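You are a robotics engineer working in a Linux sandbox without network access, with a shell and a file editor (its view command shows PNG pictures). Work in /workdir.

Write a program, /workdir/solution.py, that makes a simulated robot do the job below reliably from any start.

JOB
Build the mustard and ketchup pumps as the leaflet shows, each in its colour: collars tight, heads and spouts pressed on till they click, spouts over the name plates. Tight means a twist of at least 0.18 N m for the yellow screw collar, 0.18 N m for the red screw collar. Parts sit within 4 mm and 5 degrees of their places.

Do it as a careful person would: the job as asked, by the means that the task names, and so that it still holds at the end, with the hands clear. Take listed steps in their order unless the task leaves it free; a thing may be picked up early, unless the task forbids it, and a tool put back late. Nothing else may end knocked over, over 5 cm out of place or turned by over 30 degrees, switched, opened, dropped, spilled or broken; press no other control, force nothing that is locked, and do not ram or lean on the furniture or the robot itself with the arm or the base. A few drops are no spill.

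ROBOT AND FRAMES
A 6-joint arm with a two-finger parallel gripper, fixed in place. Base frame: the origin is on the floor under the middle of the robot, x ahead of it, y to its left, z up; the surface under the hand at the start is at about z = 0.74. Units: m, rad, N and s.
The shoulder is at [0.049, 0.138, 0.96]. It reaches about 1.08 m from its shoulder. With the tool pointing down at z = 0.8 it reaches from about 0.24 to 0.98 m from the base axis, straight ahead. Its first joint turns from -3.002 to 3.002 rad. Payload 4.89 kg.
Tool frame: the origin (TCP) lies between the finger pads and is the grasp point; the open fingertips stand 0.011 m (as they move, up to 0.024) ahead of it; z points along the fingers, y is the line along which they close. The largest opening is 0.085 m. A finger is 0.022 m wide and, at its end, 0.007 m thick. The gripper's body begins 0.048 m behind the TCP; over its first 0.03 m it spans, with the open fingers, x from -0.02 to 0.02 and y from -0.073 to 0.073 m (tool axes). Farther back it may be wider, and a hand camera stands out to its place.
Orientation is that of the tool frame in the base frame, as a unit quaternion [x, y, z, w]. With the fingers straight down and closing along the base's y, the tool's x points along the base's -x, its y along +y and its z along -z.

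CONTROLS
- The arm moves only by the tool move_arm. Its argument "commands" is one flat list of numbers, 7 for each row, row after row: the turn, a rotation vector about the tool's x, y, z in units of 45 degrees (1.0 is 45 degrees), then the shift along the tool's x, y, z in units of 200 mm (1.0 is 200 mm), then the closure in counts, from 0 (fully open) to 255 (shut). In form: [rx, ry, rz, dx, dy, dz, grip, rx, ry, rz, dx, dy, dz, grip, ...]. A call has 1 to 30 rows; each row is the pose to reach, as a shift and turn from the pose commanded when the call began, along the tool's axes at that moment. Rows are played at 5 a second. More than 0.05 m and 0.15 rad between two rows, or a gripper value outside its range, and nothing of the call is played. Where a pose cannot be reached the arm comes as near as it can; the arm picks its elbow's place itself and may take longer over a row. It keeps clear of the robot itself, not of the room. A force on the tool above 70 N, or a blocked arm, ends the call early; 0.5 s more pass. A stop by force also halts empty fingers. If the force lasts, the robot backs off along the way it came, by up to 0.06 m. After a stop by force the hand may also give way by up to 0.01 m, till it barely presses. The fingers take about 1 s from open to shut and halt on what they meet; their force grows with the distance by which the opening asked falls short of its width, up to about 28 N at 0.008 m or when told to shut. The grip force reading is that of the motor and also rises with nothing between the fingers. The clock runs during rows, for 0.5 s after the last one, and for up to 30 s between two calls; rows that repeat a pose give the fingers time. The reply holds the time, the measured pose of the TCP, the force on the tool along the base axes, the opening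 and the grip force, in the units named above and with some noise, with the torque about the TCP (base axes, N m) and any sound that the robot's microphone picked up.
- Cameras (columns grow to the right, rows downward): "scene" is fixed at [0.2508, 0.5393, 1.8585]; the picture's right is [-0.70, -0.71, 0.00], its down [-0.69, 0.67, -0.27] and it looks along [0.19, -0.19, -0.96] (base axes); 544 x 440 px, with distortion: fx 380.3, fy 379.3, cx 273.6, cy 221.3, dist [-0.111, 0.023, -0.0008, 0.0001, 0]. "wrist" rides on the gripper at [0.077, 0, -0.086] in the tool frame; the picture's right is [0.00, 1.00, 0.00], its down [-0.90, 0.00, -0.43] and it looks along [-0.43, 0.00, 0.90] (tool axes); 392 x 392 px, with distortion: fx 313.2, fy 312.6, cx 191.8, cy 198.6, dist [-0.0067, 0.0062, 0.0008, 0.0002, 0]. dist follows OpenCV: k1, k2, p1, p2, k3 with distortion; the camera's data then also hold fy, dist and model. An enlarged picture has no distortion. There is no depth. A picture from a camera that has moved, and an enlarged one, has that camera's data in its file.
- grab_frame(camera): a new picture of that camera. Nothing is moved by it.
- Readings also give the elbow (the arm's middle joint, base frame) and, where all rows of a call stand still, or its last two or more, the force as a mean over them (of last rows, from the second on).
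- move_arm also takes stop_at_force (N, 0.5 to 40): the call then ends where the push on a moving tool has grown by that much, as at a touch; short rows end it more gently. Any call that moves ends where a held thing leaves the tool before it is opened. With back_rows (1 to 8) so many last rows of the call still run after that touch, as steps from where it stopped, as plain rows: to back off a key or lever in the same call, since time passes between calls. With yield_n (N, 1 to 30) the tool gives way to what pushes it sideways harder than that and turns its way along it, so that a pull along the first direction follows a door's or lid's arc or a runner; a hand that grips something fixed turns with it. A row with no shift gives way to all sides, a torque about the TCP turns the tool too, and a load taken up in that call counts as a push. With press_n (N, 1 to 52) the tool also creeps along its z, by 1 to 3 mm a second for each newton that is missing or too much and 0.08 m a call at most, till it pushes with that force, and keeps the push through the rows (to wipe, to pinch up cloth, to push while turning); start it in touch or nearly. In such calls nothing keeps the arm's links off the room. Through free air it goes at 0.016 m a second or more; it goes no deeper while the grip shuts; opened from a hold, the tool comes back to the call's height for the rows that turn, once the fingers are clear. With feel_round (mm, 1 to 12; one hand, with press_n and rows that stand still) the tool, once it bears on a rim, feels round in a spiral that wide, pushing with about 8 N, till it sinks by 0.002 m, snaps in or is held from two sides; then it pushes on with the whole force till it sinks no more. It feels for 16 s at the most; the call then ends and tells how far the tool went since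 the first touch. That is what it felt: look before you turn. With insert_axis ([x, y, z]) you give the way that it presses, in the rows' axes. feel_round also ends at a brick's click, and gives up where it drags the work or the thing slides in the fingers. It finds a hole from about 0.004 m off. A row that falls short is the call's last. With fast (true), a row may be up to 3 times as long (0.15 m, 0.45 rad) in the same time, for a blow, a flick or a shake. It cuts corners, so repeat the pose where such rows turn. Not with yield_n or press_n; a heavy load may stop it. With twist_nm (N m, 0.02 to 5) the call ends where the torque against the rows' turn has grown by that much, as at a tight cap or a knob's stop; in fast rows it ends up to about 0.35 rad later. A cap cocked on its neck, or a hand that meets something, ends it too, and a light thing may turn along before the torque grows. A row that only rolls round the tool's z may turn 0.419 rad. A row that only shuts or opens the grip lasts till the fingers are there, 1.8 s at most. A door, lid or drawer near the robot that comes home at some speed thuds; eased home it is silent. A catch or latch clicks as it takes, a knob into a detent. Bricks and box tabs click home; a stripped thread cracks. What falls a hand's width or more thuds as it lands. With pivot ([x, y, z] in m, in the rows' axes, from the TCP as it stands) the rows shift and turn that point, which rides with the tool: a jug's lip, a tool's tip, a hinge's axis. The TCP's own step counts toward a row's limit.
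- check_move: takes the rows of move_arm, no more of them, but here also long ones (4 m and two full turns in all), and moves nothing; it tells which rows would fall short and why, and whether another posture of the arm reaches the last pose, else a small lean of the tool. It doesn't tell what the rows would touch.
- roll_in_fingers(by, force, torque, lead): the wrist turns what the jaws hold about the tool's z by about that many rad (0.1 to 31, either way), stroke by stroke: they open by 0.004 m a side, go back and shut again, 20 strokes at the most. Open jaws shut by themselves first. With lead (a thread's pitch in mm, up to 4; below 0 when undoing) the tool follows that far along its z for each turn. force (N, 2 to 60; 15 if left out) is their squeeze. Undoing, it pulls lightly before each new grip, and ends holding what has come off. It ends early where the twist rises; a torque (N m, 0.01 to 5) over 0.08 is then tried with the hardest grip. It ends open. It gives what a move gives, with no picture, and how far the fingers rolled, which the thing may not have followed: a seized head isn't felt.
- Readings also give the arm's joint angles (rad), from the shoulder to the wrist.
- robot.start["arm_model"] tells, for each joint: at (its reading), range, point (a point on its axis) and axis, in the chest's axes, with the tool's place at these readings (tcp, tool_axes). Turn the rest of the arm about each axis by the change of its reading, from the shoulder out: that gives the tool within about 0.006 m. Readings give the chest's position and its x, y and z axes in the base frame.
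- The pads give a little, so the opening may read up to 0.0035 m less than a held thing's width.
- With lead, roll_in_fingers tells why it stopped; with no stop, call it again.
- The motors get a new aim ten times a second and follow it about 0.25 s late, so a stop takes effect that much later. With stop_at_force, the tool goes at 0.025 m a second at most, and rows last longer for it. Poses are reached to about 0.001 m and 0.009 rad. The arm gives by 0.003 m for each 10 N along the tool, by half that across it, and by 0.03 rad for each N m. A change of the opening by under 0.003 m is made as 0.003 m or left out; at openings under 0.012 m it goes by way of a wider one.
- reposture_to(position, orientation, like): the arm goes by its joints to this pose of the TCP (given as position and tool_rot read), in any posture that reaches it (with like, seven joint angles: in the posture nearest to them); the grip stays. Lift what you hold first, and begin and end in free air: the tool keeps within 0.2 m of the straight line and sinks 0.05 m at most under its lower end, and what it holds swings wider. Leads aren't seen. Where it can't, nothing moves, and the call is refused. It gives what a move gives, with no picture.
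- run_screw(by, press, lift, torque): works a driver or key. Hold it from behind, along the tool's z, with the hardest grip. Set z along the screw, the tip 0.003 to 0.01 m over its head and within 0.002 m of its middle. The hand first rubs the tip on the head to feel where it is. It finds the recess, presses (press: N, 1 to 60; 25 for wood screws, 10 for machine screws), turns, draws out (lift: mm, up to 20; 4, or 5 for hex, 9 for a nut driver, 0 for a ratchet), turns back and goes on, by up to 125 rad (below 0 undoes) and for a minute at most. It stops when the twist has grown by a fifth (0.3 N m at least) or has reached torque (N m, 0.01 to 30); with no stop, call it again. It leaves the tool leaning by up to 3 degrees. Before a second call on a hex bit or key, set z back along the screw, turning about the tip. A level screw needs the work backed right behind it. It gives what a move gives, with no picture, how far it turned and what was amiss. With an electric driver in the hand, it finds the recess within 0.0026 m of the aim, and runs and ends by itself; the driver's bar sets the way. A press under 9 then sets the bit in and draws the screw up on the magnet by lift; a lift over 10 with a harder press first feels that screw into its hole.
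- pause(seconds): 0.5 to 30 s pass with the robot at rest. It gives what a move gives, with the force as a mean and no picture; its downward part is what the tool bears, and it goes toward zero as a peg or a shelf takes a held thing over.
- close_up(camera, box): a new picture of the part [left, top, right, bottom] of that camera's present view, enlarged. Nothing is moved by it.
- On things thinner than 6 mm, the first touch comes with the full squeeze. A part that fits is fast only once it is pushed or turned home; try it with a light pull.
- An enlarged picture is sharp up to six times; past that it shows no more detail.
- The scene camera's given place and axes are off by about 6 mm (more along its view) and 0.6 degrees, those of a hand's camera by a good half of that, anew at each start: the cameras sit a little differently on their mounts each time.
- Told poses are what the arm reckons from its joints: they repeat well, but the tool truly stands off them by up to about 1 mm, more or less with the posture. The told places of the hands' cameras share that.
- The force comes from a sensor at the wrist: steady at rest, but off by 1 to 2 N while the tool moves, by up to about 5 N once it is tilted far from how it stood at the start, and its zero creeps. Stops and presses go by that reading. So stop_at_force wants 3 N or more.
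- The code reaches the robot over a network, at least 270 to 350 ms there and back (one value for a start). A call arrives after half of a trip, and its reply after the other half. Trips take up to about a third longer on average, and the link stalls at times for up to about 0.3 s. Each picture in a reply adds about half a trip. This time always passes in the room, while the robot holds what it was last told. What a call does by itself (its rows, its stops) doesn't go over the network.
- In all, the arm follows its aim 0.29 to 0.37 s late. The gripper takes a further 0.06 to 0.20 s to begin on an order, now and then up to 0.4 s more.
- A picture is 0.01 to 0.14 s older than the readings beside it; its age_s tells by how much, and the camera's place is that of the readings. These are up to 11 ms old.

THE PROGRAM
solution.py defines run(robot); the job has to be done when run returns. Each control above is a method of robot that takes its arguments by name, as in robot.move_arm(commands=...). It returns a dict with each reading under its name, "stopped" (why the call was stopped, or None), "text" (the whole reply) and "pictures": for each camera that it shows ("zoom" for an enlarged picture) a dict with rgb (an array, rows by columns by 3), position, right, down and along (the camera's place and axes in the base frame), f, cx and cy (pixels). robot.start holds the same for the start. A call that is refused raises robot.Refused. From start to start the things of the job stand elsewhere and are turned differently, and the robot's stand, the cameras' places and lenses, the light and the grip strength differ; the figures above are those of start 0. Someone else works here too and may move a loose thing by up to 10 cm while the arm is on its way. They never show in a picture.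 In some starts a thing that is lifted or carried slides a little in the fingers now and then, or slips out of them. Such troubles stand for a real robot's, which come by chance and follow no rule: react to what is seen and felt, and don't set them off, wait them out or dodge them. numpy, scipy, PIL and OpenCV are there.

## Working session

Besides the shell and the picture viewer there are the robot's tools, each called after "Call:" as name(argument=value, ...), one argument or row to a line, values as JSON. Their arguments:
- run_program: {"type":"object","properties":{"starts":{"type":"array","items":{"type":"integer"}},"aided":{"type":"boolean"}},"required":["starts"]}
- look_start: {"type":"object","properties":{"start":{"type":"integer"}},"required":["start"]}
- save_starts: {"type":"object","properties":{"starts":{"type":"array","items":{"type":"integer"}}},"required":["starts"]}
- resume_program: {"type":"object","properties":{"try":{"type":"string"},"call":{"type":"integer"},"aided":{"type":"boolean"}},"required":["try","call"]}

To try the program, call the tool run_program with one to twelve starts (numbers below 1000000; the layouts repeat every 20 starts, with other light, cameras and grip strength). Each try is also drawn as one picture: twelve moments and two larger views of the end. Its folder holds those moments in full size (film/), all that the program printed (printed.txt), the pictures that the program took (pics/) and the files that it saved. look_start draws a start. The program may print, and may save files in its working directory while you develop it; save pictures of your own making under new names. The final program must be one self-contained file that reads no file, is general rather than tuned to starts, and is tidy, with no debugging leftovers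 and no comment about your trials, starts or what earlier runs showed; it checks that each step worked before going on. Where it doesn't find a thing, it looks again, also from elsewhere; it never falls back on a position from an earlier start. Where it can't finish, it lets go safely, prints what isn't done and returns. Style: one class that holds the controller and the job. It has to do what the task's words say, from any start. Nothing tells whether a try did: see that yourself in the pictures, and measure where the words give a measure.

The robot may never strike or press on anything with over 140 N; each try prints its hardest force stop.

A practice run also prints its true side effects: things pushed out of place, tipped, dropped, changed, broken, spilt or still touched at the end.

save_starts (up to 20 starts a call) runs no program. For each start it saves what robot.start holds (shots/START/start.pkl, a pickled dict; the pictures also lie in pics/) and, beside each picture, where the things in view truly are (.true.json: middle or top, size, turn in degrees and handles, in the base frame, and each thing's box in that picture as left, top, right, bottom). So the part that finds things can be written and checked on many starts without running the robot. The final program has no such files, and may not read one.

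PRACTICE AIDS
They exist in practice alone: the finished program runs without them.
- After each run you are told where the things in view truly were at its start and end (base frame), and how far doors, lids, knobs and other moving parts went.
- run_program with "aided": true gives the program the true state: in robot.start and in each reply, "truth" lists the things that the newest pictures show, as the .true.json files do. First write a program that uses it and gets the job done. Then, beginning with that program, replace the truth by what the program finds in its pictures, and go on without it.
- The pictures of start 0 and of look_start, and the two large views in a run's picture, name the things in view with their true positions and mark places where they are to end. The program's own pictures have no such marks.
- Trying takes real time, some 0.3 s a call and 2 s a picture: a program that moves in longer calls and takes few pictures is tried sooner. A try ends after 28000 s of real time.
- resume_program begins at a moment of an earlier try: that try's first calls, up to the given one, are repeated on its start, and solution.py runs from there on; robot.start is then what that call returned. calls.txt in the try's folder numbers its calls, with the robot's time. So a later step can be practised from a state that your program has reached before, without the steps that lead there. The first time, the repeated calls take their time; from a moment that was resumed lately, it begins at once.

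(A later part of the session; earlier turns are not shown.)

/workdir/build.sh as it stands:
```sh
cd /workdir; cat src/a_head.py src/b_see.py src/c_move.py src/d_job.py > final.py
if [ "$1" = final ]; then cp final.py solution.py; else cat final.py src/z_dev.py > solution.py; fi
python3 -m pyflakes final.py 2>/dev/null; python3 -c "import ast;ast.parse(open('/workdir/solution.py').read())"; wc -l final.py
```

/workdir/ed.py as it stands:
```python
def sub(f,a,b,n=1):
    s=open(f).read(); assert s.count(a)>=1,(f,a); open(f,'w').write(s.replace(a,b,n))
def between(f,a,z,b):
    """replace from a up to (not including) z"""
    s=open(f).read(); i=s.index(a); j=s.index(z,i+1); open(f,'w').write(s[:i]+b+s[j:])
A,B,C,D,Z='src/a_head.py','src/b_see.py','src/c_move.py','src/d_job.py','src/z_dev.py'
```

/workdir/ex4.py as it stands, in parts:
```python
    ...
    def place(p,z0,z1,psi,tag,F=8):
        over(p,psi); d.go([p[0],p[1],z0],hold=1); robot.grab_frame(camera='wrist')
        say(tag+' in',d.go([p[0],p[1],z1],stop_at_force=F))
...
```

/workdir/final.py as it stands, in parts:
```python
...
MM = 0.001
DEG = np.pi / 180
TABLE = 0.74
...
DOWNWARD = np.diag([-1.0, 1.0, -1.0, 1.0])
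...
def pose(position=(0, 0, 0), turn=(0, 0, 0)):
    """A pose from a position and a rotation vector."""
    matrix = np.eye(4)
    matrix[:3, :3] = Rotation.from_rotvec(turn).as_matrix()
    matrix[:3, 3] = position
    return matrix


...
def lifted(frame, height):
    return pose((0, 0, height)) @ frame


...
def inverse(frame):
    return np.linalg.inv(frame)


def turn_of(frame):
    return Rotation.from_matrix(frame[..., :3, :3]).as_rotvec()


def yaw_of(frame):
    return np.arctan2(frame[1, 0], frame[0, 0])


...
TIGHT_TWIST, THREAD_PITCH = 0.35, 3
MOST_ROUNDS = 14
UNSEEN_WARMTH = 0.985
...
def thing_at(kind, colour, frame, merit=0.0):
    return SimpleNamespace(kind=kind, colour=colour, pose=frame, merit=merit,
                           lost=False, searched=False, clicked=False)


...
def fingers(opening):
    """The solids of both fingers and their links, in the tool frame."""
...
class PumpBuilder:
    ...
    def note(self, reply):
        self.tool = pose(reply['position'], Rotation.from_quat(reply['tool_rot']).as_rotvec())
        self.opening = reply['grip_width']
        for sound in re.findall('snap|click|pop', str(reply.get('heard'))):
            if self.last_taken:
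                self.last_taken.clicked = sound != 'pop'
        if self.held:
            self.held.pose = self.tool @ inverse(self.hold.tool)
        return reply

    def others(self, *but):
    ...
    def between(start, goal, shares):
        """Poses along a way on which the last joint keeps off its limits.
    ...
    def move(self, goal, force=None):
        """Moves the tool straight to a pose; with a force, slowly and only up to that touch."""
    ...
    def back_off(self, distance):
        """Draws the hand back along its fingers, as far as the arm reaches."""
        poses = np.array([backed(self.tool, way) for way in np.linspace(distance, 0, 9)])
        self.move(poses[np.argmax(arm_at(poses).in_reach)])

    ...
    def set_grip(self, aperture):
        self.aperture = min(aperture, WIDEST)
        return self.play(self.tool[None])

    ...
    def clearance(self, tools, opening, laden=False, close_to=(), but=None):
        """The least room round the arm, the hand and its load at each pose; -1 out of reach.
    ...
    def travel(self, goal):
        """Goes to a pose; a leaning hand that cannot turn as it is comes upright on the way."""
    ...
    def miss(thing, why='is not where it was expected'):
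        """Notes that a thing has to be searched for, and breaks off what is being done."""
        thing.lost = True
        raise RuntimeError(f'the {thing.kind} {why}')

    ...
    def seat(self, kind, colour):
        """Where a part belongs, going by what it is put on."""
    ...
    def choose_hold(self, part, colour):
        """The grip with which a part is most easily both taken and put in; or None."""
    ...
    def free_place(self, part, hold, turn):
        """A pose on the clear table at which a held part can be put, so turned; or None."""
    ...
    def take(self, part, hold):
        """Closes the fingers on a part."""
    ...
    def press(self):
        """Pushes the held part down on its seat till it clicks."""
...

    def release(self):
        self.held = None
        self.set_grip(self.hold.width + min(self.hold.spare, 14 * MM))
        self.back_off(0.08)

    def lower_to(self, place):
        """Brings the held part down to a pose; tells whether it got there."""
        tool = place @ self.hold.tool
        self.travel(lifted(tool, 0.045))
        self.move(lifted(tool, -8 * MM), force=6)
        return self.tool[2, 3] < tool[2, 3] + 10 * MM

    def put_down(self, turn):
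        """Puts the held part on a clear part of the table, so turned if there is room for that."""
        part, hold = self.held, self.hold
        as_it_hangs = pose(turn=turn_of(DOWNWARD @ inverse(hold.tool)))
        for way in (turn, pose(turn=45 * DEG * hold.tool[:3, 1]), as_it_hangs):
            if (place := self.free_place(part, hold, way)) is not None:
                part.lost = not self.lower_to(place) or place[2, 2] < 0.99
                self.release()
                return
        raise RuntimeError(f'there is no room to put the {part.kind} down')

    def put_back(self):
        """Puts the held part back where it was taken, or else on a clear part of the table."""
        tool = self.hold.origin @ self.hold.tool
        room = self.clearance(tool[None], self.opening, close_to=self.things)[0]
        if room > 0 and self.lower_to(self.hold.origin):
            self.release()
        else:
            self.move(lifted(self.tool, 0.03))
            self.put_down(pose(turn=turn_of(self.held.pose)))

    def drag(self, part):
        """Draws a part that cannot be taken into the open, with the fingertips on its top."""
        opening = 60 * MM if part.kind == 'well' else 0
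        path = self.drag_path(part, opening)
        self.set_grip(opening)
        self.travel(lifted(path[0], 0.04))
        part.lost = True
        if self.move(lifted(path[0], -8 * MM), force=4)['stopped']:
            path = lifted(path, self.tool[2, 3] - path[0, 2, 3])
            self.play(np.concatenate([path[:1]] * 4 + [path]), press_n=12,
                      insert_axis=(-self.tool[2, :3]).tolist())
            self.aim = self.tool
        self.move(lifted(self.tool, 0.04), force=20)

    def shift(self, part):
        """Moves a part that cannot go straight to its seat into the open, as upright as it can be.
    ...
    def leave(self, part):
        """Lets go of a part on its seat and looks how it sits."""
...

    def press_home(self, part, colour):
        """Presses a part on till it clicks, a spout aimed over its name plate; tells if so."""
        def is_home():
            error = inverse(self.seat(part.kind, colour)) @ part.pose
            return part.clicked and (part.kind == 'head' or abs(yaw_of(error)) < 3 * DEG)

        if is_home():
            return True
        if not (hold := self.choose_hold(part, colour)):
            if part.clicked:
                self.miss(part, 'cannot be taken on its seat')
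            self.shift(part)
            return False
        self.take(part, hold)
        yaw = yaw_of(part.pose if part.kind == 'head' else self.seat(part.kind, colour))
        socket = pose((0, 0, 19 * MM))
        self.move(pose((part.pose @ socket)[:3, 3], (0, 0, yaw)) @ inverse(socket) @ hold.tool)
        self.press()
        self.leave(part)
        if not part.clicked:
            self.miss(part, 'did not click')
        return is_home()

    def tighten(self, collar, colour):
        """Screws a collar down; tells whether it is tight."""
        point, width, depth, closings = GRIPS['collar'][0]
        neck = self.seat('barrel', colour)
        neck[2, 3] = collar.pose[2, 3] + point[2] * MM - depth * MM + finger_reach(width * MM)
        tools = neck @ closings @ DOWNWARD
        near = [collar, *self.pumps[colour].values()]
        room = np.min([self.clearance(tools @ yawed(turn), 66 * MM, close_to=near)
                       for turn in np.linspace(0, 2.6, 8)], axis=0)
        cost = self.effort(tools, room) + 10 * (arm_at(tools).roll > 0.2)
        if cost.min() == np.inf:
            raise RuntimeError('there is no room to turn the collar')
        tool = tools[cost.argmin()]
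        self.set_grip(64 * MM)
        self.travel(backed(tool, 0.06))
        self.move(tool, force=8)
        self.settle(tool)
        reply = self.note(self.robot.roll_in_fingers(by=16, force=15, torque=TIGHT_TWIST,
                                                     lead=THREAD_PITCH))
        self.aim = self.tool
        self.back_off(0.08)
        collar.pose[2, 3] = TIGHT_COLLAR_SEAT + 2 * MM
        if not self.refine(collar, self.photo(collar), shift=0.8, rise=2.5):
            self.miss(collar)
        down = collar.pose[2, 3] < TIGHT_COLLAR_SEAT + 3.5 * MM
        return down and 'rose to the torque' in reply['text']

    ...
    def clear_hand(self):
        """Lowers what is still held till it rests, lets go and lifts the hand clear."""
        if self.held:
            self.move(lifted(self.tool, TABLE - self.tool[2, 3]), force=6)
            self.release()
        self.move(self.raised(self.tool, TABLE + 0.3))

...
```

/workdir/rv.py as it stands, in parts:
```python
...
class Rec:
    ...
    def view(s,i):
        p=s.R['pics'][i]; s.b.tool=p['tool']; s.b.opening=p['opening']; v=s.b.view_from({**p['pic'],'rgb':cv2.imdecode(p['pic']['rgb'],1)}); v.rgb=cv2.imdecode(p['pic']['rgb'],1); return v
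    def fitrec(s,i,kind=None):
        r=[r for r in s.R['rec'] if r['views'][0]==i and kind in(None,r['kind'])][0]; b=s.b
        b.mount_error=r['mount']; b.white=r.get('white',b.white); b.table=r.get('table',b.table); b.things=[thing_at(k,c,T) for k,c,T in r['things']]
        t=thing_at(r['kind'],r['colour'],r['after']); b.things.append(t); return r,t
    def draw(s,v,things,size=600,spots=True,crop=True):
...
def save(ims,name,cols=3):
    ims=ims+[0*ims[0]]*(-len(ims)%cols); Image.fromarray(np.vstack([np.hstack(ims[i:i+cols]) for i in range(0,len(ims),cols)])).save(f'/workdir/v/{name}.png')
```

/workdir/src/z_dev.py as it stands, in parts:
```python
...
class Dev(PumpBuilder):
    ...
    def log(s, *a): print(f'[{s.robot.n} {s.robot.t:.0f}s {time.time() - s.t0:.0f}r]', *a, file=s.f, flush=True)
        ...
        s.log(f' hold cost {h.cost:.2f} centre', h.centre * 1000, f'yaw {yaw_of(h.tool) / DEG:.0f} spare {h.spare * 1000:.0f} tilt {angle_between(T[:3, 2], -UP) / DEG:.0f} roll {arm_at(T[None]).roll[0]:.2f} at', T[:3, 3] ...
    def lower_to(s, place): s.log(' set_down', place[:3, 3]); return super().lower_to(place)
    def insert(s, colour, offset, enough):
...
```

```bash
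cd /workdir && grep -nE "^\[(4[5-9][0-9]|50[0-9]) " runs/033_start81/log.txt | cut -c1-190; echo; grep -nE "^\[(44[0-9]|45[0-9]|46[0-9]|47[0-5]) " runs/033_start72/log.txt | cut -c1-190; echo;  grep -nE "^\[(38[5-9]|39[0-9]|40[0-3]) " runs/033_start80/log.txt | cut -c1-190
```

```text
166:[452 1067s 2398r]    reply move_arm stopped: stopped in row 4: the force on the tool changed by as much a heard: snap F [-1.1, 0.5, 0.0] p [0.5586, 0.2118, 0.8872] w 0.018 
167:[457 1073s 2409r]   fit spout v86 m=0.74 paint=0.84  d [ 0.38 -0.06  0.27] [-0.05  0.02 -0.94]  
168:[457 1073s 2411r]   fit spout v86 m=0.75 paint=0.84  d [ 0.04 -0.01  0.  ] [-0.01 -0.02 -0.03]  
169:[457 1073s 2411r] NOTE spout clicked True yaw vs seat/stand/plate [np.float64(-0.9), np.float64(-0.9), np.float64(-0.9)] 
170:[457 1073s 2411r] STEP spout red
171:[457 1073s 2429r]  hold cost 1.11 centre [ 0.  0. 41.] yaw 90 spare 20 tilt 6 roll 2.52 at [0.698, -0.096, 0.806]
172:[463 1090s 2446r]   fit spout v87 m=0.59 paint=0.67  d [ 0.    0.08 -0.01] [ 0.19 -0.25 -0.17]  
173:[466 1096s 2451r]   fit spout v88 m=0.78 paint=0.77  d [-0.06  0.51 -0.01] [0.59 0.03 0.14]  
174:[471 1104s 2465r]   fit spout v89 m=0.21 paint=0.95 hand d [0.79 1.35 0.52] [ 0.05  0.75 -2.17]  
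175:[471 1104s 2466r]   fit spout v89 m=0.35 paint=0.91 hand d [1.98 1.5  0.51] [ 0.76  9.3  -1.64]  
176:[471 1104s 2466r]   fit spout v89 m=0.34 paint=0.75 hand d [11.08  0.48 -4.39] [  0.81 -20.7   -0.89]  
177:[471 1104s 2467r]   fit spout v89 m=0.35 paint=0.92 hand d [0.26 0.26 0.1 ] [ 0.48  0.05 -0.64]  
178:[471 1104s 2467r]   fit spout v89 m=0.41 paint=0.85 hand d [-0.94  0.88 -2.45] [-0.33 12.06 -0.12]  
179:[471 1104s 2468r]   fit spout v89 m=0.25 paint=0.85 hand d [6.65 0.59 3.57] [ 0.37 -0.22  0.08]  
180:[471 1104s 2468r]   fit spout v89 m=0.50 paint=0.93 hand d [-2.12  1.01 -0.44] [-0.37 -0.22 -0.49]  
181:[471 1104s 2469r]   fit spout v89 m=0.19 paint=0.86 hand d [4.03 1.35 0.96] [ 0.55 -3.14  0.24]  
182:[471 1104s 2470r]   fit spout v89 m=0.35 paint=0.86 hand d [-1.2   0.68 -1.  ] [-0.24  3.64  1.13]  
183:[471 1104s 2470r]   fit spout v89 m=0.39 paint=0.86 hand d [ 0.23  1.05 -0.64] [ 0.05 -3.06  0.27]  
184:[471 1104s 2470r]  insert False [0 0] dz 100.6 w 18.0
185:[471 1104s 2470r] TROUBLE RuntimeError: there is no room to put the spout in
186:[471 1104s 2470r]  set_down [ 0.7  -0.1   0.75]
187:[473 1116s 2488r]    reply move_arm stopped: stopped in row 10: the force on the tool changed by as much  heard: None F [-0.4, 0.3, -1.1] p [0.7084, -0.0923, 0.8112] w 0.018 
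188:[475 1119s 2491r] STEP spout red
189:[475 1119s 2507r]  hold cost 1.09 centre [ 0.  0. 41.] yaw 90 spare 20 tilt 6 roll 2.51 at [0.698, -0.096, 0.814]
190:[482 1135s 2524r]   fit spout v90 m=0.43 paint=0.58  d [-0.14 -0.2  -0.  ] [ 0.09 -0.   -1.  ]  
191:[485 1141s 2530r]   fit spout v91 m=0.42 paint=0.62  d [ 0.56  0.21 -0.01] [ 0.38  0.36 -0.15]  
192:[491 1151s 2546r]   fit spout v92 m=0.20 paint=0.81 hand d [1.46 0.86 1.1 ] [ 0.05 -0.03 -2.48]  
193:[491 1151s 2547r]   fit spout v92 m=0.28 paint=0.88 hand d [5.54 0.61 1.66] [-0.04 -6.75 -0.68]  
194:[491 1151s 2548r]   fit spout v92 m=0.32 paint=0.79 hand d [10.17  0.29 -5.98] [  2.16 -10.92  -1.43]  
195:[491 1151s 2548r]   fit spout v92 m=0.27 paint=0.87 hand d [-0.01  1.71  0.05] [ 0.6  -0.04 -0.58]  
196:[491 1151s 2549r]   fit spout v92 m=0.45 paint=0.86 hand d [0.97 1.62 0.11] [-0.24  5.27  0.02]  
197:[491 1151s 2549r]   fit spout v92 m=0.26 paint=0.83 hand d [6.13 1.37 4.13] [ 0.47  7.13 -0.3 ]  
198:[491 1151s 2550r]   fit spout v92 m=0.40 paint=0.80 hand d [-1.52  1.09 -0.35] [-0.34 -3.9   1.42]  
199:[491 1151s 2550r]   fit spout v92 m=0.30 paint=0.73 hand d [-0.64  0.74 -0.39] [ 0.31 -0.55  0.2 ]  
200:[491 1151s 2551r]   fit spout v92 m=0.35 paint=0.88 hand d [0.17 1.12 0.65] [-0.34 -0.6   1.87]  
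201:[491 1151s 2551r]   fit spout v92 m=0.36 paint=0.67 hand d [-2.96 -0.04 -2.33] [-0.99 -3.44 -2.31]  
202:[491 1151s 2551r]  insert False [0 0] dz 96.4 w 18.0
203:[491 1151s 2551r] TROUBLE RuntimeError: there is no room to put the spout in
204:[491 1151s 2551r]  set_down [ 0.7  -0.1   0.76]
205:[493 1162s 2569r]    reply move_arm stopped: stopped in row 10: the force on the tool changed by as much  heard: None F [-0.3, 0.0, -1.9] p [0.7041, -0.0928, 0.8226] w 0.018 
206:[495 1165s 2572r] STEP spout red
207:[495 1165s 2580r]  hold cost 1.08 centre [ 0.  0. 41.] yaw 90 spare 20 tilt 6 roll 2.53 at [0.698, -0.096, 0.823]
208:[502 1181s 2595r]   fit spout v93 m=0.33 paint=0.40  d [-1.29 -0.84  0.01] [-0.37 -0.17 -2.73]  
209:[505 1186s 2600r]   fit spout v94 m=0.29 paint=0.51  d [ 1.4  -0.17 -0.04] [ 0.01  0.56 -0.97]  
210:[508 1192s 2607r] TROUBLE RuntimeError: the spout was not between the fingers
211:[509 1194s 2608r] STEP spout red

171:[443 1066s 2368r]   fit spout v84 m=0.48 paint=0.88  d [-0.21  0.06 -0.07] [ 0.08 -0.17 -0.92]  
172:[443 1066s 2370r]   fit spout v84 m=0.46 paint=0.88  d [-0.1   0.12 -0.08] [ 0.13 -0.12 13.42]  
173:[443 1066s 2372r]   fit spout v84 m=0.47 paint=0.88  d [-0.32 -0.01 -0.02] [  0.06  -0.2  -15.31]  
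174:[443 1066s 2375r]   fit spout v84 m=0.35 paint=0.80  d [-0.23  0.03  0.01] [ 0.03 -0.19 -3.99]  
175:[443 1066s 2378r]   fit spout v84 m=0.36 paint=0.82  d [-0.23  0.07  0.01] [ 0.06 -0.2   1.41]  
176:[443 1066s 2381r]   fit spout v84 m=0.36 paint=0.79  d [-0.24  0.07 -0.  ] [ 0.04 -0.19 -1.47]  
177:[443 1066s 2384r]   fit spout v84 m=0.37 paint=0.86  d [-0.18  0.08  0.01] [-0.   -0.14  5.53]  
178:[443 1066s 2387r]   fit spout v84 m=0.34 paint=0.74  d [-0.22  0.1  -0.  ] [ 0.02 -0.19  1.48]  
179:[443 1066s 2389r]   fit spout v84 m=0.37 paint=0.91  d [-0.21  0.06  0.03] [ 0.05 -0.19  0.78]  
180:[443 1066s 2389r] NOTE spout clicked False yaw vs seat/stand/plate [np.float64(-1.6), np.float64(-1.3), np.float64(-1.8)] 
181:[443 1066s 2398r]  hold cost 1.01 centre [ 0.  0. 41.] yaw 90 spare 20 tilt 6 roll 0.23 at [0.721, 0.248, 0.891]
182:[448 1091s 2422r]   fit spout v86 m=0.57 paint=0.89  d [-1.16 -0.51 -0.  ] [-0.63  0.45  0.19]  
183:[451 1097s 2428r]   fit spout v87 m=0.67 paint=0.79  d [0.26 0.42 0.01] [-0.89  0.25 -1.15]  
184:[455 1104s 2447r]    reply move_arm stopped: stopped in row 4: the force on the tool changed by as much a heard: snap F [-1.3, 0.8, 3.6] p [0.7207, 0.248, 0.889] w 0.0179 
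185:[460 1110s 2459r]   fit spout v88 m=0.77 paint=0.88  d [-0.06 -0.07 -0.13] [-0.45 -0.32  3.7 ]  
186:[460 1110s 2460r]   fit spout v88 m=0.77 paint=0.88  d [-0.02 -0.01  0.  ] [-0.02  0.02  0.06]  
187:[460 1110s 2460r] NOTE spout clicked True yaw vs seat/stand/plate [np.float64(3.7), np.float64(4.0), np.float64(3.5)] 
188:[460 1110s 2460r] STEP spout yellow
189:[460 1110s 2477r]  hold cost 1.22 centre [ 0.  0. 41.] yaw 90 spare 20 tilt 5 roll 0.15 at [0.72, 0.249, 0.891]
190:[465 1125s 2490r]   fit spout v89 m=0.60 paint=0.89  d [-0.21  0.19 -0.  ] [-0.03  0.04  0.23]  
191:[468 1130s 2497r]   fit spout v90 m=0.65 paint=0.79  d [ 0.    0.02 -0.  ] [-0.39 -0.01 -0.95]  
192:[475 1140s 2517r]   fit spout v91 m=0.73 paint=0.87  d [0.05 0.19 0.07] [-0.42 -0.18  2.13]  
193:[475 1140s 2517r]   fit spout v91 m=0.73 paint=0.88  d [-0.01 -0.01  0.  ] [-0.02  0.    0.08]  
194:[475 1140s 2517r] NOTE spout clicked True yaw vs seat/stand/plate [np.float64(2.8), np.float64(3.0), np.float64(2.5)] 
195:[475 1140s 2517r] STEP spout red
196:[475 1140s 2523r]  hold cost 1.68 centre [ 0.  0. 41.] yaw 105 spare 20 tilt 6 roll 2.59 at [0.777, -0.041, 0.806]

152:[387 930s 2125r]   fit spout v75 m=0.69 paint=0.81  d [-0.01  0.14  0.84] [-0.39  0.13  3.36]  
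153:[387 930s 2126r]   fit spout v75 m=0.70 paint=0.81  d [ 0.   -0.01  0.01] [ 0.02 -0.03  0.12]  
154:[387 930s 2126r] NOTE spout clicked False yaw vs seat/stand/plate [np.float64(3.0), np.float64(3.3), np.float64(2.8)] 
155:[387 930s 2131r]  hold cost 1.01 centre [ 0.  0. 41.] yaw 90 spare 20 tilt 5 roll -1.30 at [0.59, 0.327, 0.891]
156:[392 942s 2141r]   fit spout v76 m=0.75 paint=0.83  d [-0.11 -0.3  -0.01] [-0.36  0.3  -0.13]  
157:[395 947s 2148r]   fit spout v77 m=0.67 paint=0.76  d [0.27 0.14 0.  ] [-0.13 -0.17  0.26]  
158:[398 953s 2162r]    reply move_arm stopped: stopped in row 4: the force on the tool changed by as much a heard: snap F [3.0, -0.6, 0.7] p [0.5909, 0.3272, 0.8885] w 0.0178 
159:[403 959s 2174r]   fit spout v78 m=0.68 paint=0.82  d [-0.58 -0.67 -0.9 ] [ 0.92 -0.44  2.7 ]  
160:[403 959s 2175r]   fit spout v78 m=0.71 paint=0.81  d [0.07 0.08 0.  ] [-0.02 -0.03  0.01]  
161:[403 959s 2175r] NOTE spout clicked True yaw vs seat/stand/plate [np.float64(2.4), np.float64(2.7), np.float64(2.1)] 
162:[403 959s 2175r] STEP spout red
163:[403 959s 2181r]  hold cost 1.82 centre [ 0.  0. 41.] yaw 105 spare 20 tilt 6 roll 2.84 at [0.673, -0.002, 0.807]
```

```bash
cd /workdir && python3 - <<'E'
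from rv import *
R=Rec('033_start81'); b=R.b; ims=[]
for i in (88,89,90,92):
    rs=[r for r in R.R['rec'] if r['views'][0]==i]; r=max(rs,key=lambda r:r['match'])
    _,t=R.fitrec(i,'spout'); t.pose=r['after']; v=R.view(i); ims.append(R.draw(v,[t],450,spots=False,crop=False))
R=Rec('033_start72'); b=R.b
for i in (87,88,90,91):
    r,t=R.fitrec(i,'spout'); v=R.view(i); ims.append(R.draw(v,[t],450,spots=False,crop=False))
R=Rec('033_start80'); b=R.b
for i in (75,76,77,78):
    r,t=R.fitrec(i,'spout'); v=R.view(i); ims.append(R.draw(v,[t],450,spots=False,crop=False))
save(ims,'a',4)
E
```

```text
(no output)
```

View /workdir/v/a.png

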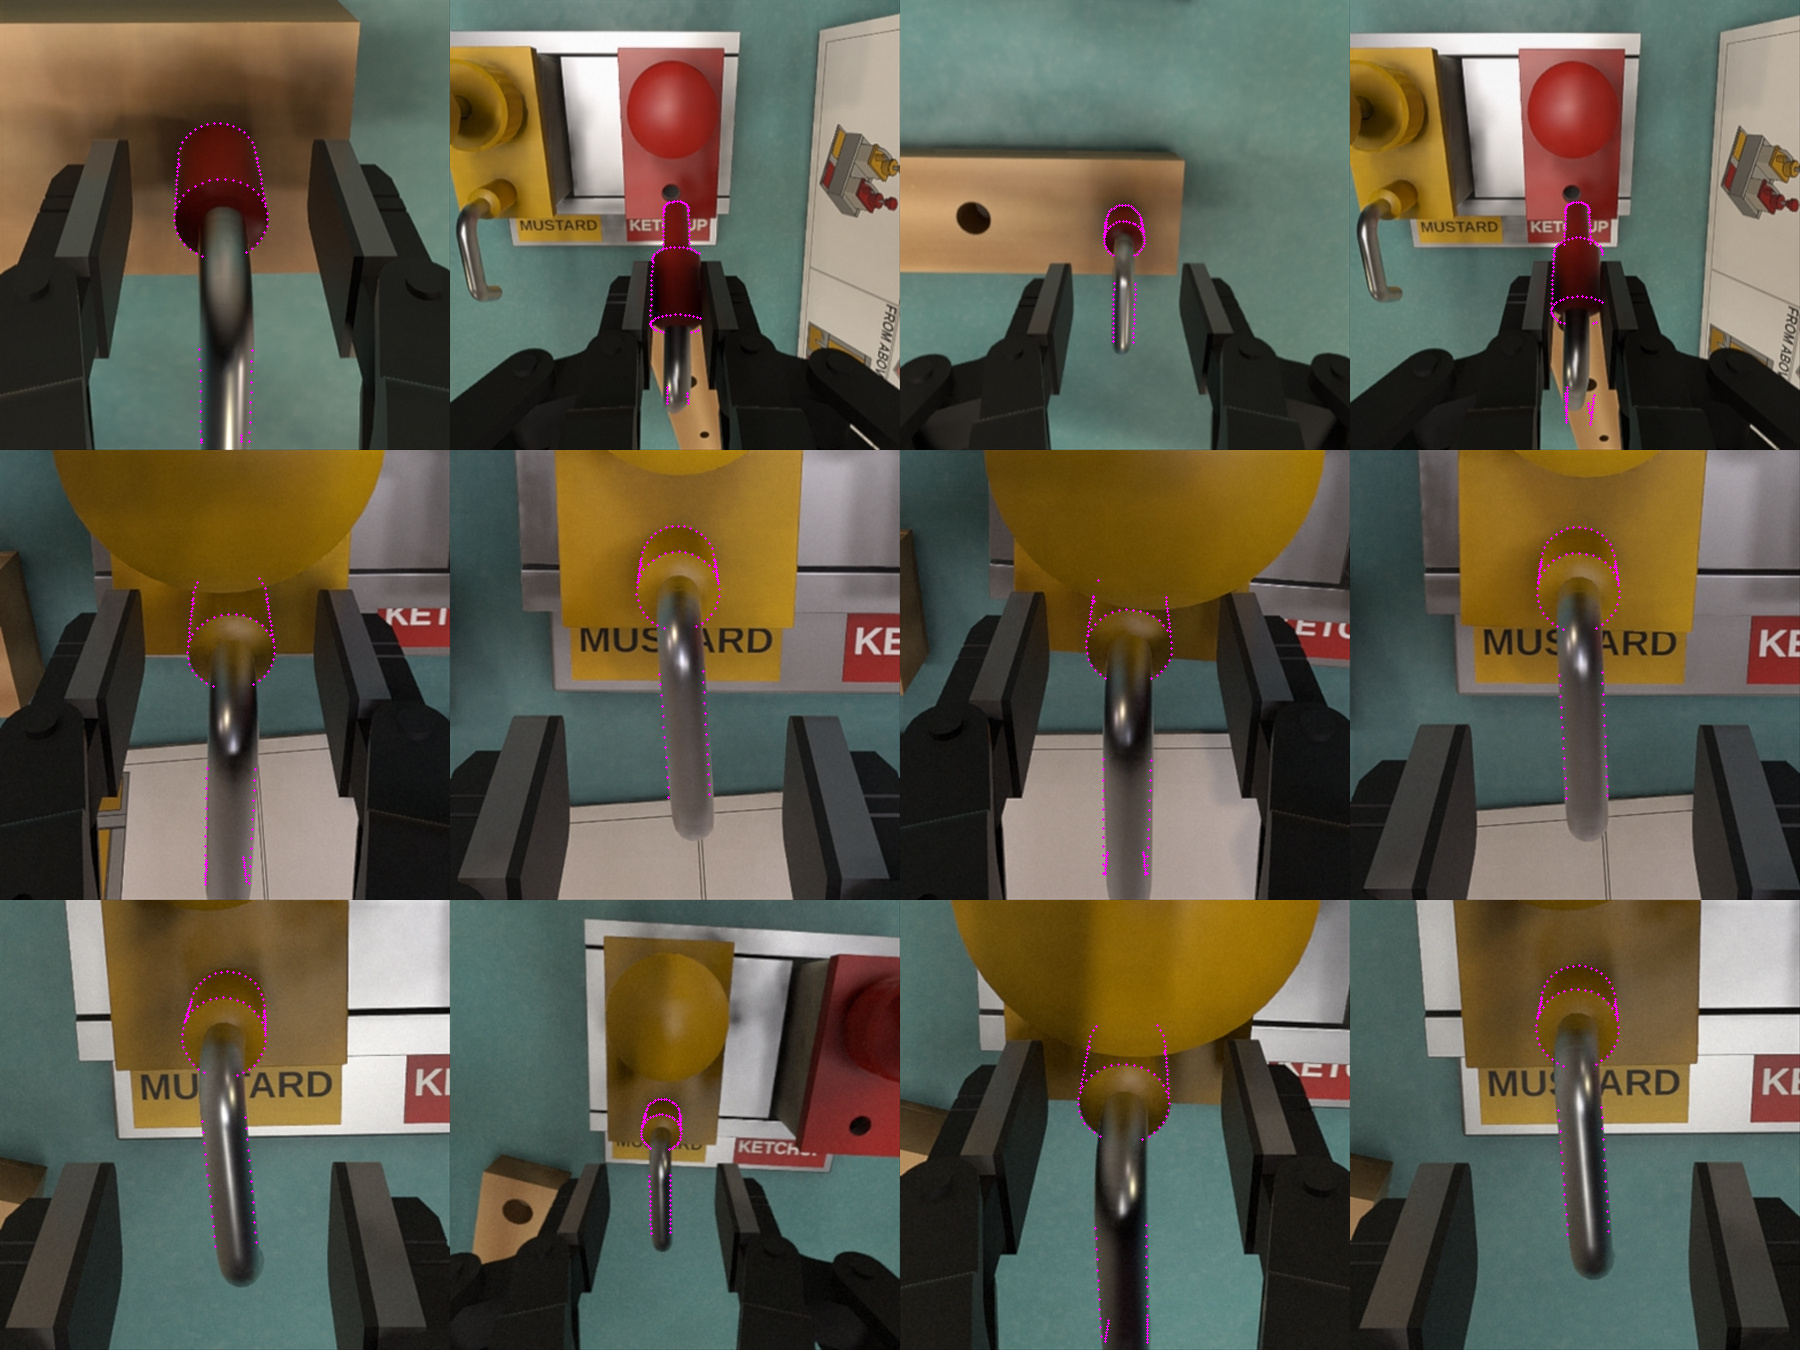

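```bash
cd /workdir && grep -nE "^\[(19[0-9]|[23][0-9][0-9]|4[0-8][0-9]) " runs/033_start73/log.txt | cut -c1-210; python3 - <<'E'
from rv import *
R=Rec('033_start73'); b=R.b; ims=[]
for r in [r for r in R.R['rec'] if 'search' in r][1:7]:
    b.mount_error=r['mount']; b.things=[thing_at(k,c,T) for k,c,T in r['things']]
    t=thing_at('barrel',None,r['after']); v=R.view(r['views'][1]); ims.append(R.draw(v,[t],500,spots=False,crop=False)); print(r['after'][:3,2:].T)
print([(t.kind,t.pose[:3,3].round(2),round(yaw_of(t.pose)/DEG)) for t in b.things if t.kind in('leaflet','block')])
save(ims,'a',3)
E
```

```text
72:[193 396s 1118r]   fit barrel v42 m=0.66 paint=0.89  d [-0.36  0.8   0.  ] [-0.06 -0.08 -0.  ]  
73:[196 402s 1126r]   fit barrel v43 m=0.75 paint=0.88  d [ 0.33 -0.12  0.04] [-0.01 -0.03 -0.  ]  
74:[198 406s 1132r] TROUBLE RuntimeError: the barrel was lost: it slipped out of the fingers
75:[199 406s 1133r]    reply move_arm stopped: stopped in row 1: the held thing left the tool; the commande heard: None F [0.2, -0.1, -0.2] p [0.8769, 0.0359, 0.9181] w 0.0216 
76:[200 408s 1135r] STEP barrel red
77:[210 424s 1320r]  weigh 25 barrel v44 56.55/0.33 at [919, 189, 835] inc 32; 53.29/0.29 at [913, 190, 802] inc 7; 47.25/0.31 at [973, 15, 777] inc 69; 45.75/0.34 at [1037, 9, 780] inc 121 
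78:[222 471s 1378r]  weigh 6 barrel v47 33.11/0.26 at [914, 156, 804] inc 2; 9.96/0.22 at [913, 190, 801] inc 7; 7.98/0.21 at [923, 185, 864] inc 38; 4.80/0.21 at [912, 173, 860] inc 30 
79:[236 500s 1415r]  weigh 5 barrel v50 14.69/0.31 at [1029, 15, 784] inc 132; 5.21/0.22 at [1024, 27, 804] inc 148; -2.01/0.19 at [1006, -16, 754] inc 95; -5.51/0.18 at [994, 4, 755] inc 90 
80:[250 524s 1445r]  weigh 2 barrel v53 11.52/0.25 at [1039, 9, 780] inc 124; -1.29/0.20 at [1029, 35, 806] inc 161 
81:[250 524s 1445r] NOTE search_at barrel [0.88 0.04 0.85] False 0.34/0.00 at [877, 36, 845] inc 0 
82:[289 587s 1556r]  detect barrel None 12 [0.21] 0.21/0.00 at [1051, 13, 756] inc 90; 0.10/0.00 at [321, 29, 756] inc 90; 0.08/0.00 at [321, -12, 756] inc 90 
83:[300 635s 1640r]  weigh 25 barrel v68 198.11/0.68 at [1047, 13, 760] inc 93; 77.20/0.47 at [1046, 12, 762] inc 73; 74.68/0.41 at [939, 123, 875] inc 88; 56.45/0.36 at [1044, -6, 796] inc 135 
84:[314 683s 1686r]  weigh 6 barrel v71 111.09/0.48 at [1047, 13, 760] inc 93; 24.04/0.30 at [1046, 13, 760] inc 74; 17.44/0.25 at [1044, -5, 795] inc 135; 10.73/0.22 at [1100, 21, 765] inc 94 
85:[314 683s 1686r]   fit barrel v71 m=0.50 paint=0.86  d [ 2.52 -0.71  0.  ] [-0.   -0.   -3.39]  
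86:[314 683s 1686r] NOTE search_at barrel [1.05 0.01 0.76] True 0.34/0.00 at [1051, 13, 754] inc 88 
87:[314 683s 1686r] NOTE shift barrel
88:[314 683s 1710r] NOTE drag barrel
89:[319 722s 1748r]    reply move_arm stopped: stopped in row 10: the force on the tool changed by as much  heard: None F [0.1, -0.1, 1.1] p [1.049, -0.0085, 0.7902] w 0.0 
90:[321 731s 1760r] STEP barrel red
91:[334 750s 1814r]  weigh 25 barrel v74 192.55/0.67 at [1040, 6, 760] inc 93; 72.24/0.40 at [940, 123, 875] inc 88; 47.47/0.39 at [903, 170, 832] inc 1; 40.84/0.30 at [910, 162, 797] inc 3 
92:[346 795s 1857r]  weigh 6 barrel v77 148.23/0.56 at [1041, 7, 757] inc 90; 26.54/0.28 at [1022, 10, 792] inc 133; 12.09/0.23 at [1076, 43, 768] inc 94; 7.00/0.21 at [1087, 23, 761] inc 89 
93:[346 795s 1857r]   fit barrel v77 m=0.53 paint=0.86  d [ 1.42 -0.34  0.  ] [ 0.   -0.   -1.34]  
94:[346 795s 1857r] NOTE search_at barrel [1.05 0.01 0.75] True 0.34/0.00 at [1043, 6, 754] inc 88 
95:[346 795s 1857r] NOTE shift barrel
96:[346 795s 1877r] NOTE drag barrel
97:[351 836s 1919r]    reply move_arm stopped: stopped in row 10: the force on the tool changed by as much  heard: None F [-0.3, -0.1, 1.3] p [1.0423, -0.0222, 0.7888] w 0.0 
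98:[353 845s 1931r] STEP barrel red
99:[365 865s 1985r]  weigh 25 barrel v80 214.82/0.71 at [1036, 1, 757] inc 91; 44.31/0.32 at [898, 116, 832] inc 30; 43.90/0.30 at [908, 158, 799] inc 2; 41.73/0.33 at [902, 145, 799] inc 14 
100:[377 910s 2038r]  weigh 6 barrel v83 153.15/0.57 at [1037, 1, 756] inc 90; 13.61/0.24 at [1017, 5, 792] inc 135; 9.63/0.22 at [1090, 2, 763] inc 89; 3.32/0.21 at [1025, 33, 800] inc 168 
101:[377 910s 2039r]   fit barrel v83 m=0.58 paint=0.84  d [ 0.77 -0.43 -0.  ] [ 0.    0.   -0.84]  
102:[377 910s 2039r] NOTE search_at barrel [1.04 0.01 0.75] True 0.34/0.00 at [1038, 1, 754] inc 88 
103:[377 910s 2040r] NOTE shift barrel
104:[377 910s 2074r] NOTE drag barrel
105:[381 948s 2113r]    reply move_arm stopped: stopped in row 10: the force on the tool changed by as much  heard: None F [0.2, 0.1, 1.7] p [1.0426, -0.0238, 0.7911] w 0.0 
106:[383 958s 2124r] STEP barrel red
107:[394 974s 2172r]  weigh 25 barrel v86 230.47/0.73 at [1022, -12, 756] inc 90; 51.55/0.38 at [900, 159, 831] inc 7; 50.96/0.36 at [1042, -1, 763] inc 90; 35.87/0.30 at [897, 115, 832] inc 29 
108:[403 1015s 2214r]  weigh 6 barrel v89 189.53/0.63 at [1023, -11, 754] inc 87; 32.80/0.29 at [1043, -1, 764] inc 90; 4.48/0.21 at [1055, 36, 756] inc 90; 3.02/0.21 at [1067, 9, 757] inc 87 
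109:[403 1015s 2214r]   fit barrel v89 m=0.63 paint=0.84  d [ 0.19 -0.05  0.  ] [0.   0.   0.04]  
110:[403 1015s 2214r] NOTE search_at barrel [1.04 0.   0.75] True 0.34/0.00 at [1023, -12, 754] inc 88 
111:[403 1015s 2215r] NOTE shift barrel
112:[403 1015s 2238r] NOTE drag barrel
113:[407 1054s 2286r]    reply move_arm stopped: stopped in row 10: the force on the tool changed by as much  heard: None F [0.5, -0.1, 1.3] p [1.0348, -0.0336, 0.7925] w 0.0 
114:[409 1063s 2299r] STEP barrel red
115:[421 1081s 2363r]  weigh 25 barrel v92 214.15/0.67 at [1019, -52, 753] inc 86; 134.57/0.51 at [1016, -51, 761] inc 96; 64.15/0.31 at [1063, -38, 769] inc 95; 43.42/0.28 at [905, 128, 799] inc 3 
116:[433 1126s 2409r]  weigh 6 barrel v95 224.48/0.66 at [1018, -51, 755] inc 88; 52.51/0.29 at [1063, -38, 772] inc 96; 48.12/0.29 at [1047, -4, 763] inc 96; -5.23/0.19 at [1059, -23, 756] inc 88 
117:[433 1126s 2409r]   fit barrel v95 m=0.61 paint=0.85  d [ 0.28 -0.09  0.  ] [-0.    0.   -0.16]  
118:[433 1126s 2409r] NOTE search_at barrel [ 1.02 -0.01  0.75] True 0.34/0.00 at [1018, -51, 754] inc 88 
119:[433 1126s 2410r] NOTE shift barrel
120:[433 1126s 2446r] NOTE drag barrel
121:[437 1165s 2482r]    reply move_arm stopped: stopped in row 10: the force on the tool changed by as much  heard: None F [0.0, 0.2, 1.4] p [1.0248, -0.0761, 0.7914] w 0.0 
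122:[439 1175s 2494r] STEP barrel red
123:[453 1195s 2555r]  weigh 25 barrel v98 257.37/0.73 at [1002, -63, 754] inc 87; 54.85/0.31 at [935, -64, 762] inc 83; 45.46/0.30 at [987, -77, 792] inc 136; 43.17/0.36 at [1033, -15, 750] inc 99 
124:[466 1241s 2602r]  weigh 6 barrel v101 241.00/0.69 at [1002, -62, 754] inc 86; 25.17/0.29 at [1032, -14, 751] inc 97; 24.49/0.28 at [1022, -51, 763] inc 87; 14.22/0.26 at [1052, -51, 757] inc 109 
125:[466 1241s 2603r]   fit barrel v101 m=0.58 paint=0.83  d [ 0.3   0.08 -0.  ] [ 0.   -0.    0.35]  
126:[466 1241s 2603r] NOTE search_at barrel [ 1.02 -0.05  0.75] True 0.34/0.00 at [1002, -62, 754] inc 88 
127:[466 1241s 2604r] NOTE shift barrel
128:[466 1241s 2605r]  hold cost 1.64 centre [ 0.  0. 85.] yaw 0 spare 20 tilt 17 roll 0.92 at [1.011, -0.08, 0.77]
129:[473 1259s 2624r]   fit barrel v104 m=0.69 paint=0.77  d [ 1.15 -2.61 -0.02] [ 1.22  0.61 -0.06]  
130:[476 1265s 2630r]   fit barrel v105 m=0.63 paint=0.76  d [ 0.18 -0.16  0.1 ] [-0.63 -0.31  0.19]  
131:[480 1270s 2639r]   fit barrel v106 m=0.68 paint=0.94 hand d [ 0.17  0.72 -0.36] [0.01 0.13 0.22]  
132:[480 1270s 2640r]  set_down [0.58 0.06 0.76]
133:[484 1282s 2664r]    reply move_arm stopped: stopped in row 11: the force on the tool changed by as much  heard: None F [-0.3, 0.1, -0.3] p [0.6354, 0.0043, 0.7702] w 0.0231 
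134:[486 1285s 2668r] STEP barrel red
[[ 0.35 -0.93  0.04]
 [ 1.03  0.07  0.75]]
[[ 0.34 -0.94  0.04]
 [ 1.02  0.06  0.75]]
[[ 0.38 -0.92  0.04]
 [ 1.02  0.06  0.75]]
[[ 0.4  -0.92  0.04]
 [ 1.    0.04  0.75]]
[[ 0.44 -0.9   0.04]
 [ 0.99  0.    0.75]]
[[ 0.45 -0.89  0.04]
 [ 0.98 -0.01  0.75]]
[('leaflet', array([1.  , 0.28, 0.74]), -91), ('block', array([0.79, 0.04, 0.74]), 85), ('block', array([0.83, 0.5 , 0.74]), 100)]
```

View /workdir/v/a.png

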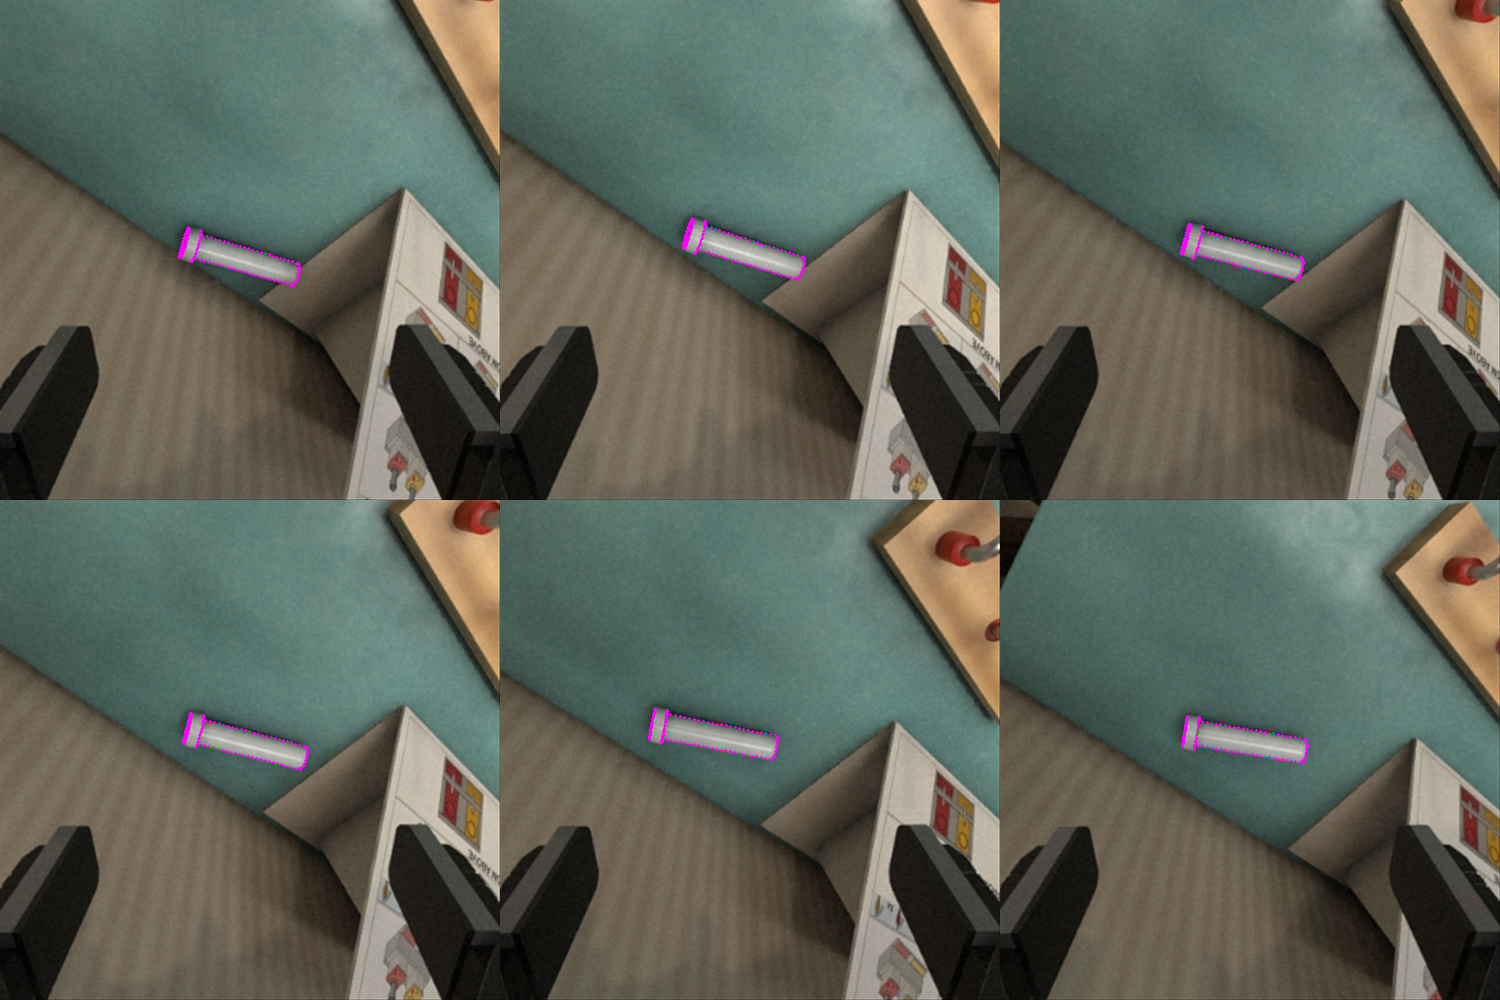

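```bash
cd /workdir && python3 - <<'E'
from ed import *
between(D,"    def release(self):","    def drag(self, part):",'''    def release(self):
        self.held = None
        self.set_grip(self.hold.width + min(self.hold.spare, 14 * MM))
        self.back_off(0.08)

    def set_down(self, place):
        """Lowers the held part to a pose and lets go, unless it meets something on the way."""
        part, tool = self.held, place @ self.hold.tool
        self.travel(lifted(tool, 0.045))
        self.move(lifted(tool, -8 * MM), force=6)
        if self.tool[2, 3] > tool[2, 3] + 10 * MM:
            self.move(lifted(self.tool, 0.03))
        else:
            self.release()
            part.pose, part.lost = place, place[2, 2] < 0.99

    def put_down(self, turn):
        """Puts the held part on a clear part of the table, so turned if there is room for that."""
        part, hold = self.held, self.hold
        as_it_hangs = pose(turn=turn_of(DOWNWARD @ inverse(hold.tool)))
        for way in (turn, pose(turn=45 * DEG * hold.tool[:3, 1]), as_it_hangs):
            if self.held and (place := self.free_place(part, hold, way)) is not None:
                self.set_down(place)
        if self.held:
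            self.let_go()

    def put_back(self):
        """Puts the held part back where it was taken, or else on a clear part of the table."""
        tool = self.hold.origin @ self.hold.tool
        if self.clearance(tool[None], self.opening, close_to=self.things)[0] > 0:
            self.set_down(self.hold.origin)
        if self.held:
            self.put_down(pose(turn=turn_of(self.held.pose)))

    def let_go(self):
        """Lowers the held part, wherever it is, till it rests, and opens the fingers."""
        part = self.held
        self.move(lifted(self.tool, TABLE - self.tool[2, 3]), force=6)
        self.release()
        part.lost = True

''')
sub(D,'''        if self.held:
            self.move(lifted(self.tool, TABLE - self.tool[2, 3]), force=6)
            self.release()
        self.move(self.raised''','''        if self.held:
            self.let_go()
        self.move(self.raised''')
sub(D,'''"""Lowers what is still held till it rests, lets go and lifts the hand clear."""''','''"""Lets go of what is still held and lifts the hand clear."""''')
between(D,"    def press_home(","    def tighten(",'''    def press_home(self, part, colour):
        """Presses a part on till it clicks, a spout aimed over its name plate; tells if so."""
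        def aim_error():
            error = inverse(self.seat(part.kind, colour)) @ part.pose
            return yaw_of(error) if part.kind == 'spout' else 0

        if part.clicked and abs(aim_error()) < AIM_TOLERANCE:
            return True
        if not (hold := self.choose_hold(part, colour)):
            if part.clicked:
                self.miss(part, 'cannot be taken on its seat')
            self.shift(part)
            return False
        self.take(part, hold)
        springback = np.sign(aim_error()) * 1.5 * DEG if part.clicked else 0
        yaw = yaw_of(part.pose) - aim_error() - springback
        socket = pose((0, 0, 19 * MM))
        self.move(pose((part.pose @ socket)[:3, 3], (0, 0, yaw)) @ inverse(socket) @ hold.tool)
        self.press()
        self.leave(part)
        if not part.clicked:
            self.miss(part, 'did not click')
        return abs(aim_error()) < AIM_TOLERANCE

''')
sub(A,"MOST_ROUNDS = 14","AIM_TOLERANCE = 2.5 * DEG\nMOST_ROUNDS = 18")
sub(Z,"def lower_to(s, place): s.log(' set_down', place[:3, 3]); return super().lower_to(place)","def set_down(s, place): s.log(' set_down', place[:3, 3]); return super().set_down(place)")
E
sh build.sh; awk 'length>100' final.py; python3 unused.py; grep -n "lower_to" *.py src/* | grep -v "^final_\|^base\|^ex" | cut -c1-120
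```

```text
1637 final.py
unused def __init__
stored never loaded []
fields never loaded []
e8.py:102:between(D,"    def set_down(","    def shift(",'''    def lower_to(self, place):
e8.py:112:        if not self.lower_to(self.hold.origin):
e8.py:116:                    self.lower_to(place)
e8.py:122:sub(D,"                    self.set_down(place)\n","                    self.lower_to(place)\n                
e8.py:124:sub(Z,"    def set_down(s, place): s.log(' set_down', place[:3, 3]); super().set_down(place)","    def lower_t
p.py:37:                part.lost = not self.lower_to(place) or place[2, 2] < 0.99
p.py:46:        if room > 0 and self.lower_to(self.hold.origin):
p.py:56:                    self.lower_to(place)
```

```bash
cd /workdir && cat runs/0[23]*_start*/printed.txt | grep -E "^(yellow|red) " | sed -E 's/^(yellow|red) //' | cut -c1-110 | sort | uniq -c | sort -rn | head -50; ls runs | cut -d_ -f1 | uniq -c | tail -12
```

```text
     14 well: the well cannot be reached
     12 spout: there is no room to press the spout on
     11 spout: the spout cannot be reached
     10 plate: the plate is not where it was expected
      9 well: the well is not where it was expected
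      9 barrel: the barrel did not go in
      8 well: the well was lost: it slipped out of the fingers
      7 plate: the plate was lost: it slipped out of the fingers
      7 head: the fingers did not close on the head
      7 barrel: the arm did not get there (None)
      6 spout: the spout is not where it was expected
      6 barrel: the plate is not where it was expected
      4 well: the well was lost: dropped on purpose
      4 spout: the spout was lost: it slipped out of the fingers
      4 spout: the arm did not get there (None)
      4 barrel: the barrel was lost: it slipped out of the fingers
      3 well: the arm did not get there (stopped in row 2: the held thing left the tool; the commanded pose is now the
      3 spout: the spout is not seen in the fingers
      3 spout: the spout did not go in
      3 plunger: the plunger was lost: dropped on purpose
      3 plunger: the barrel is not where it was expected
      3 plate: the plate was lost: dropped on purpose
      3 collar: the collar was lost: dropped on purpose
      3 barrel: the barrel was lost: dropped on purpose
      2 well: no clear way was found
      2 spout: there is no room to put the spout in
      2 plate: the well is not where it was expected
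      2 head: the head was lost: dropped on purpose
      2 collar: the collar is not where it was expected
      1 well: the well was lost: stopped in row 9: the held thing left the tool; the commanded pose is now the measure
      1 well: the well did not go in
      1 spout: the spout was not between the fingers
      1 spout: the spout was lost: dropped on purpose
      1 plate: the arm did not get there (None)
      1 head: the head was lost: it slipped out of the fingers
      1 head: the head is not where it was expected
      1 barrel: there is no room to put the barrel in
      1 barrel: the fingers did not close on the barrel
      1 barrel: the barrel is not where it was expected
      1 barrel: the arm did not get there (stopped in row 1: the held thing left the tool; the commanded pose is now t
      1 022
      4 023
      4 024
      2 025
      4 026
      4 027
      8 028
      4 029
      8 030
      4 031
     12 032
     12 033
```

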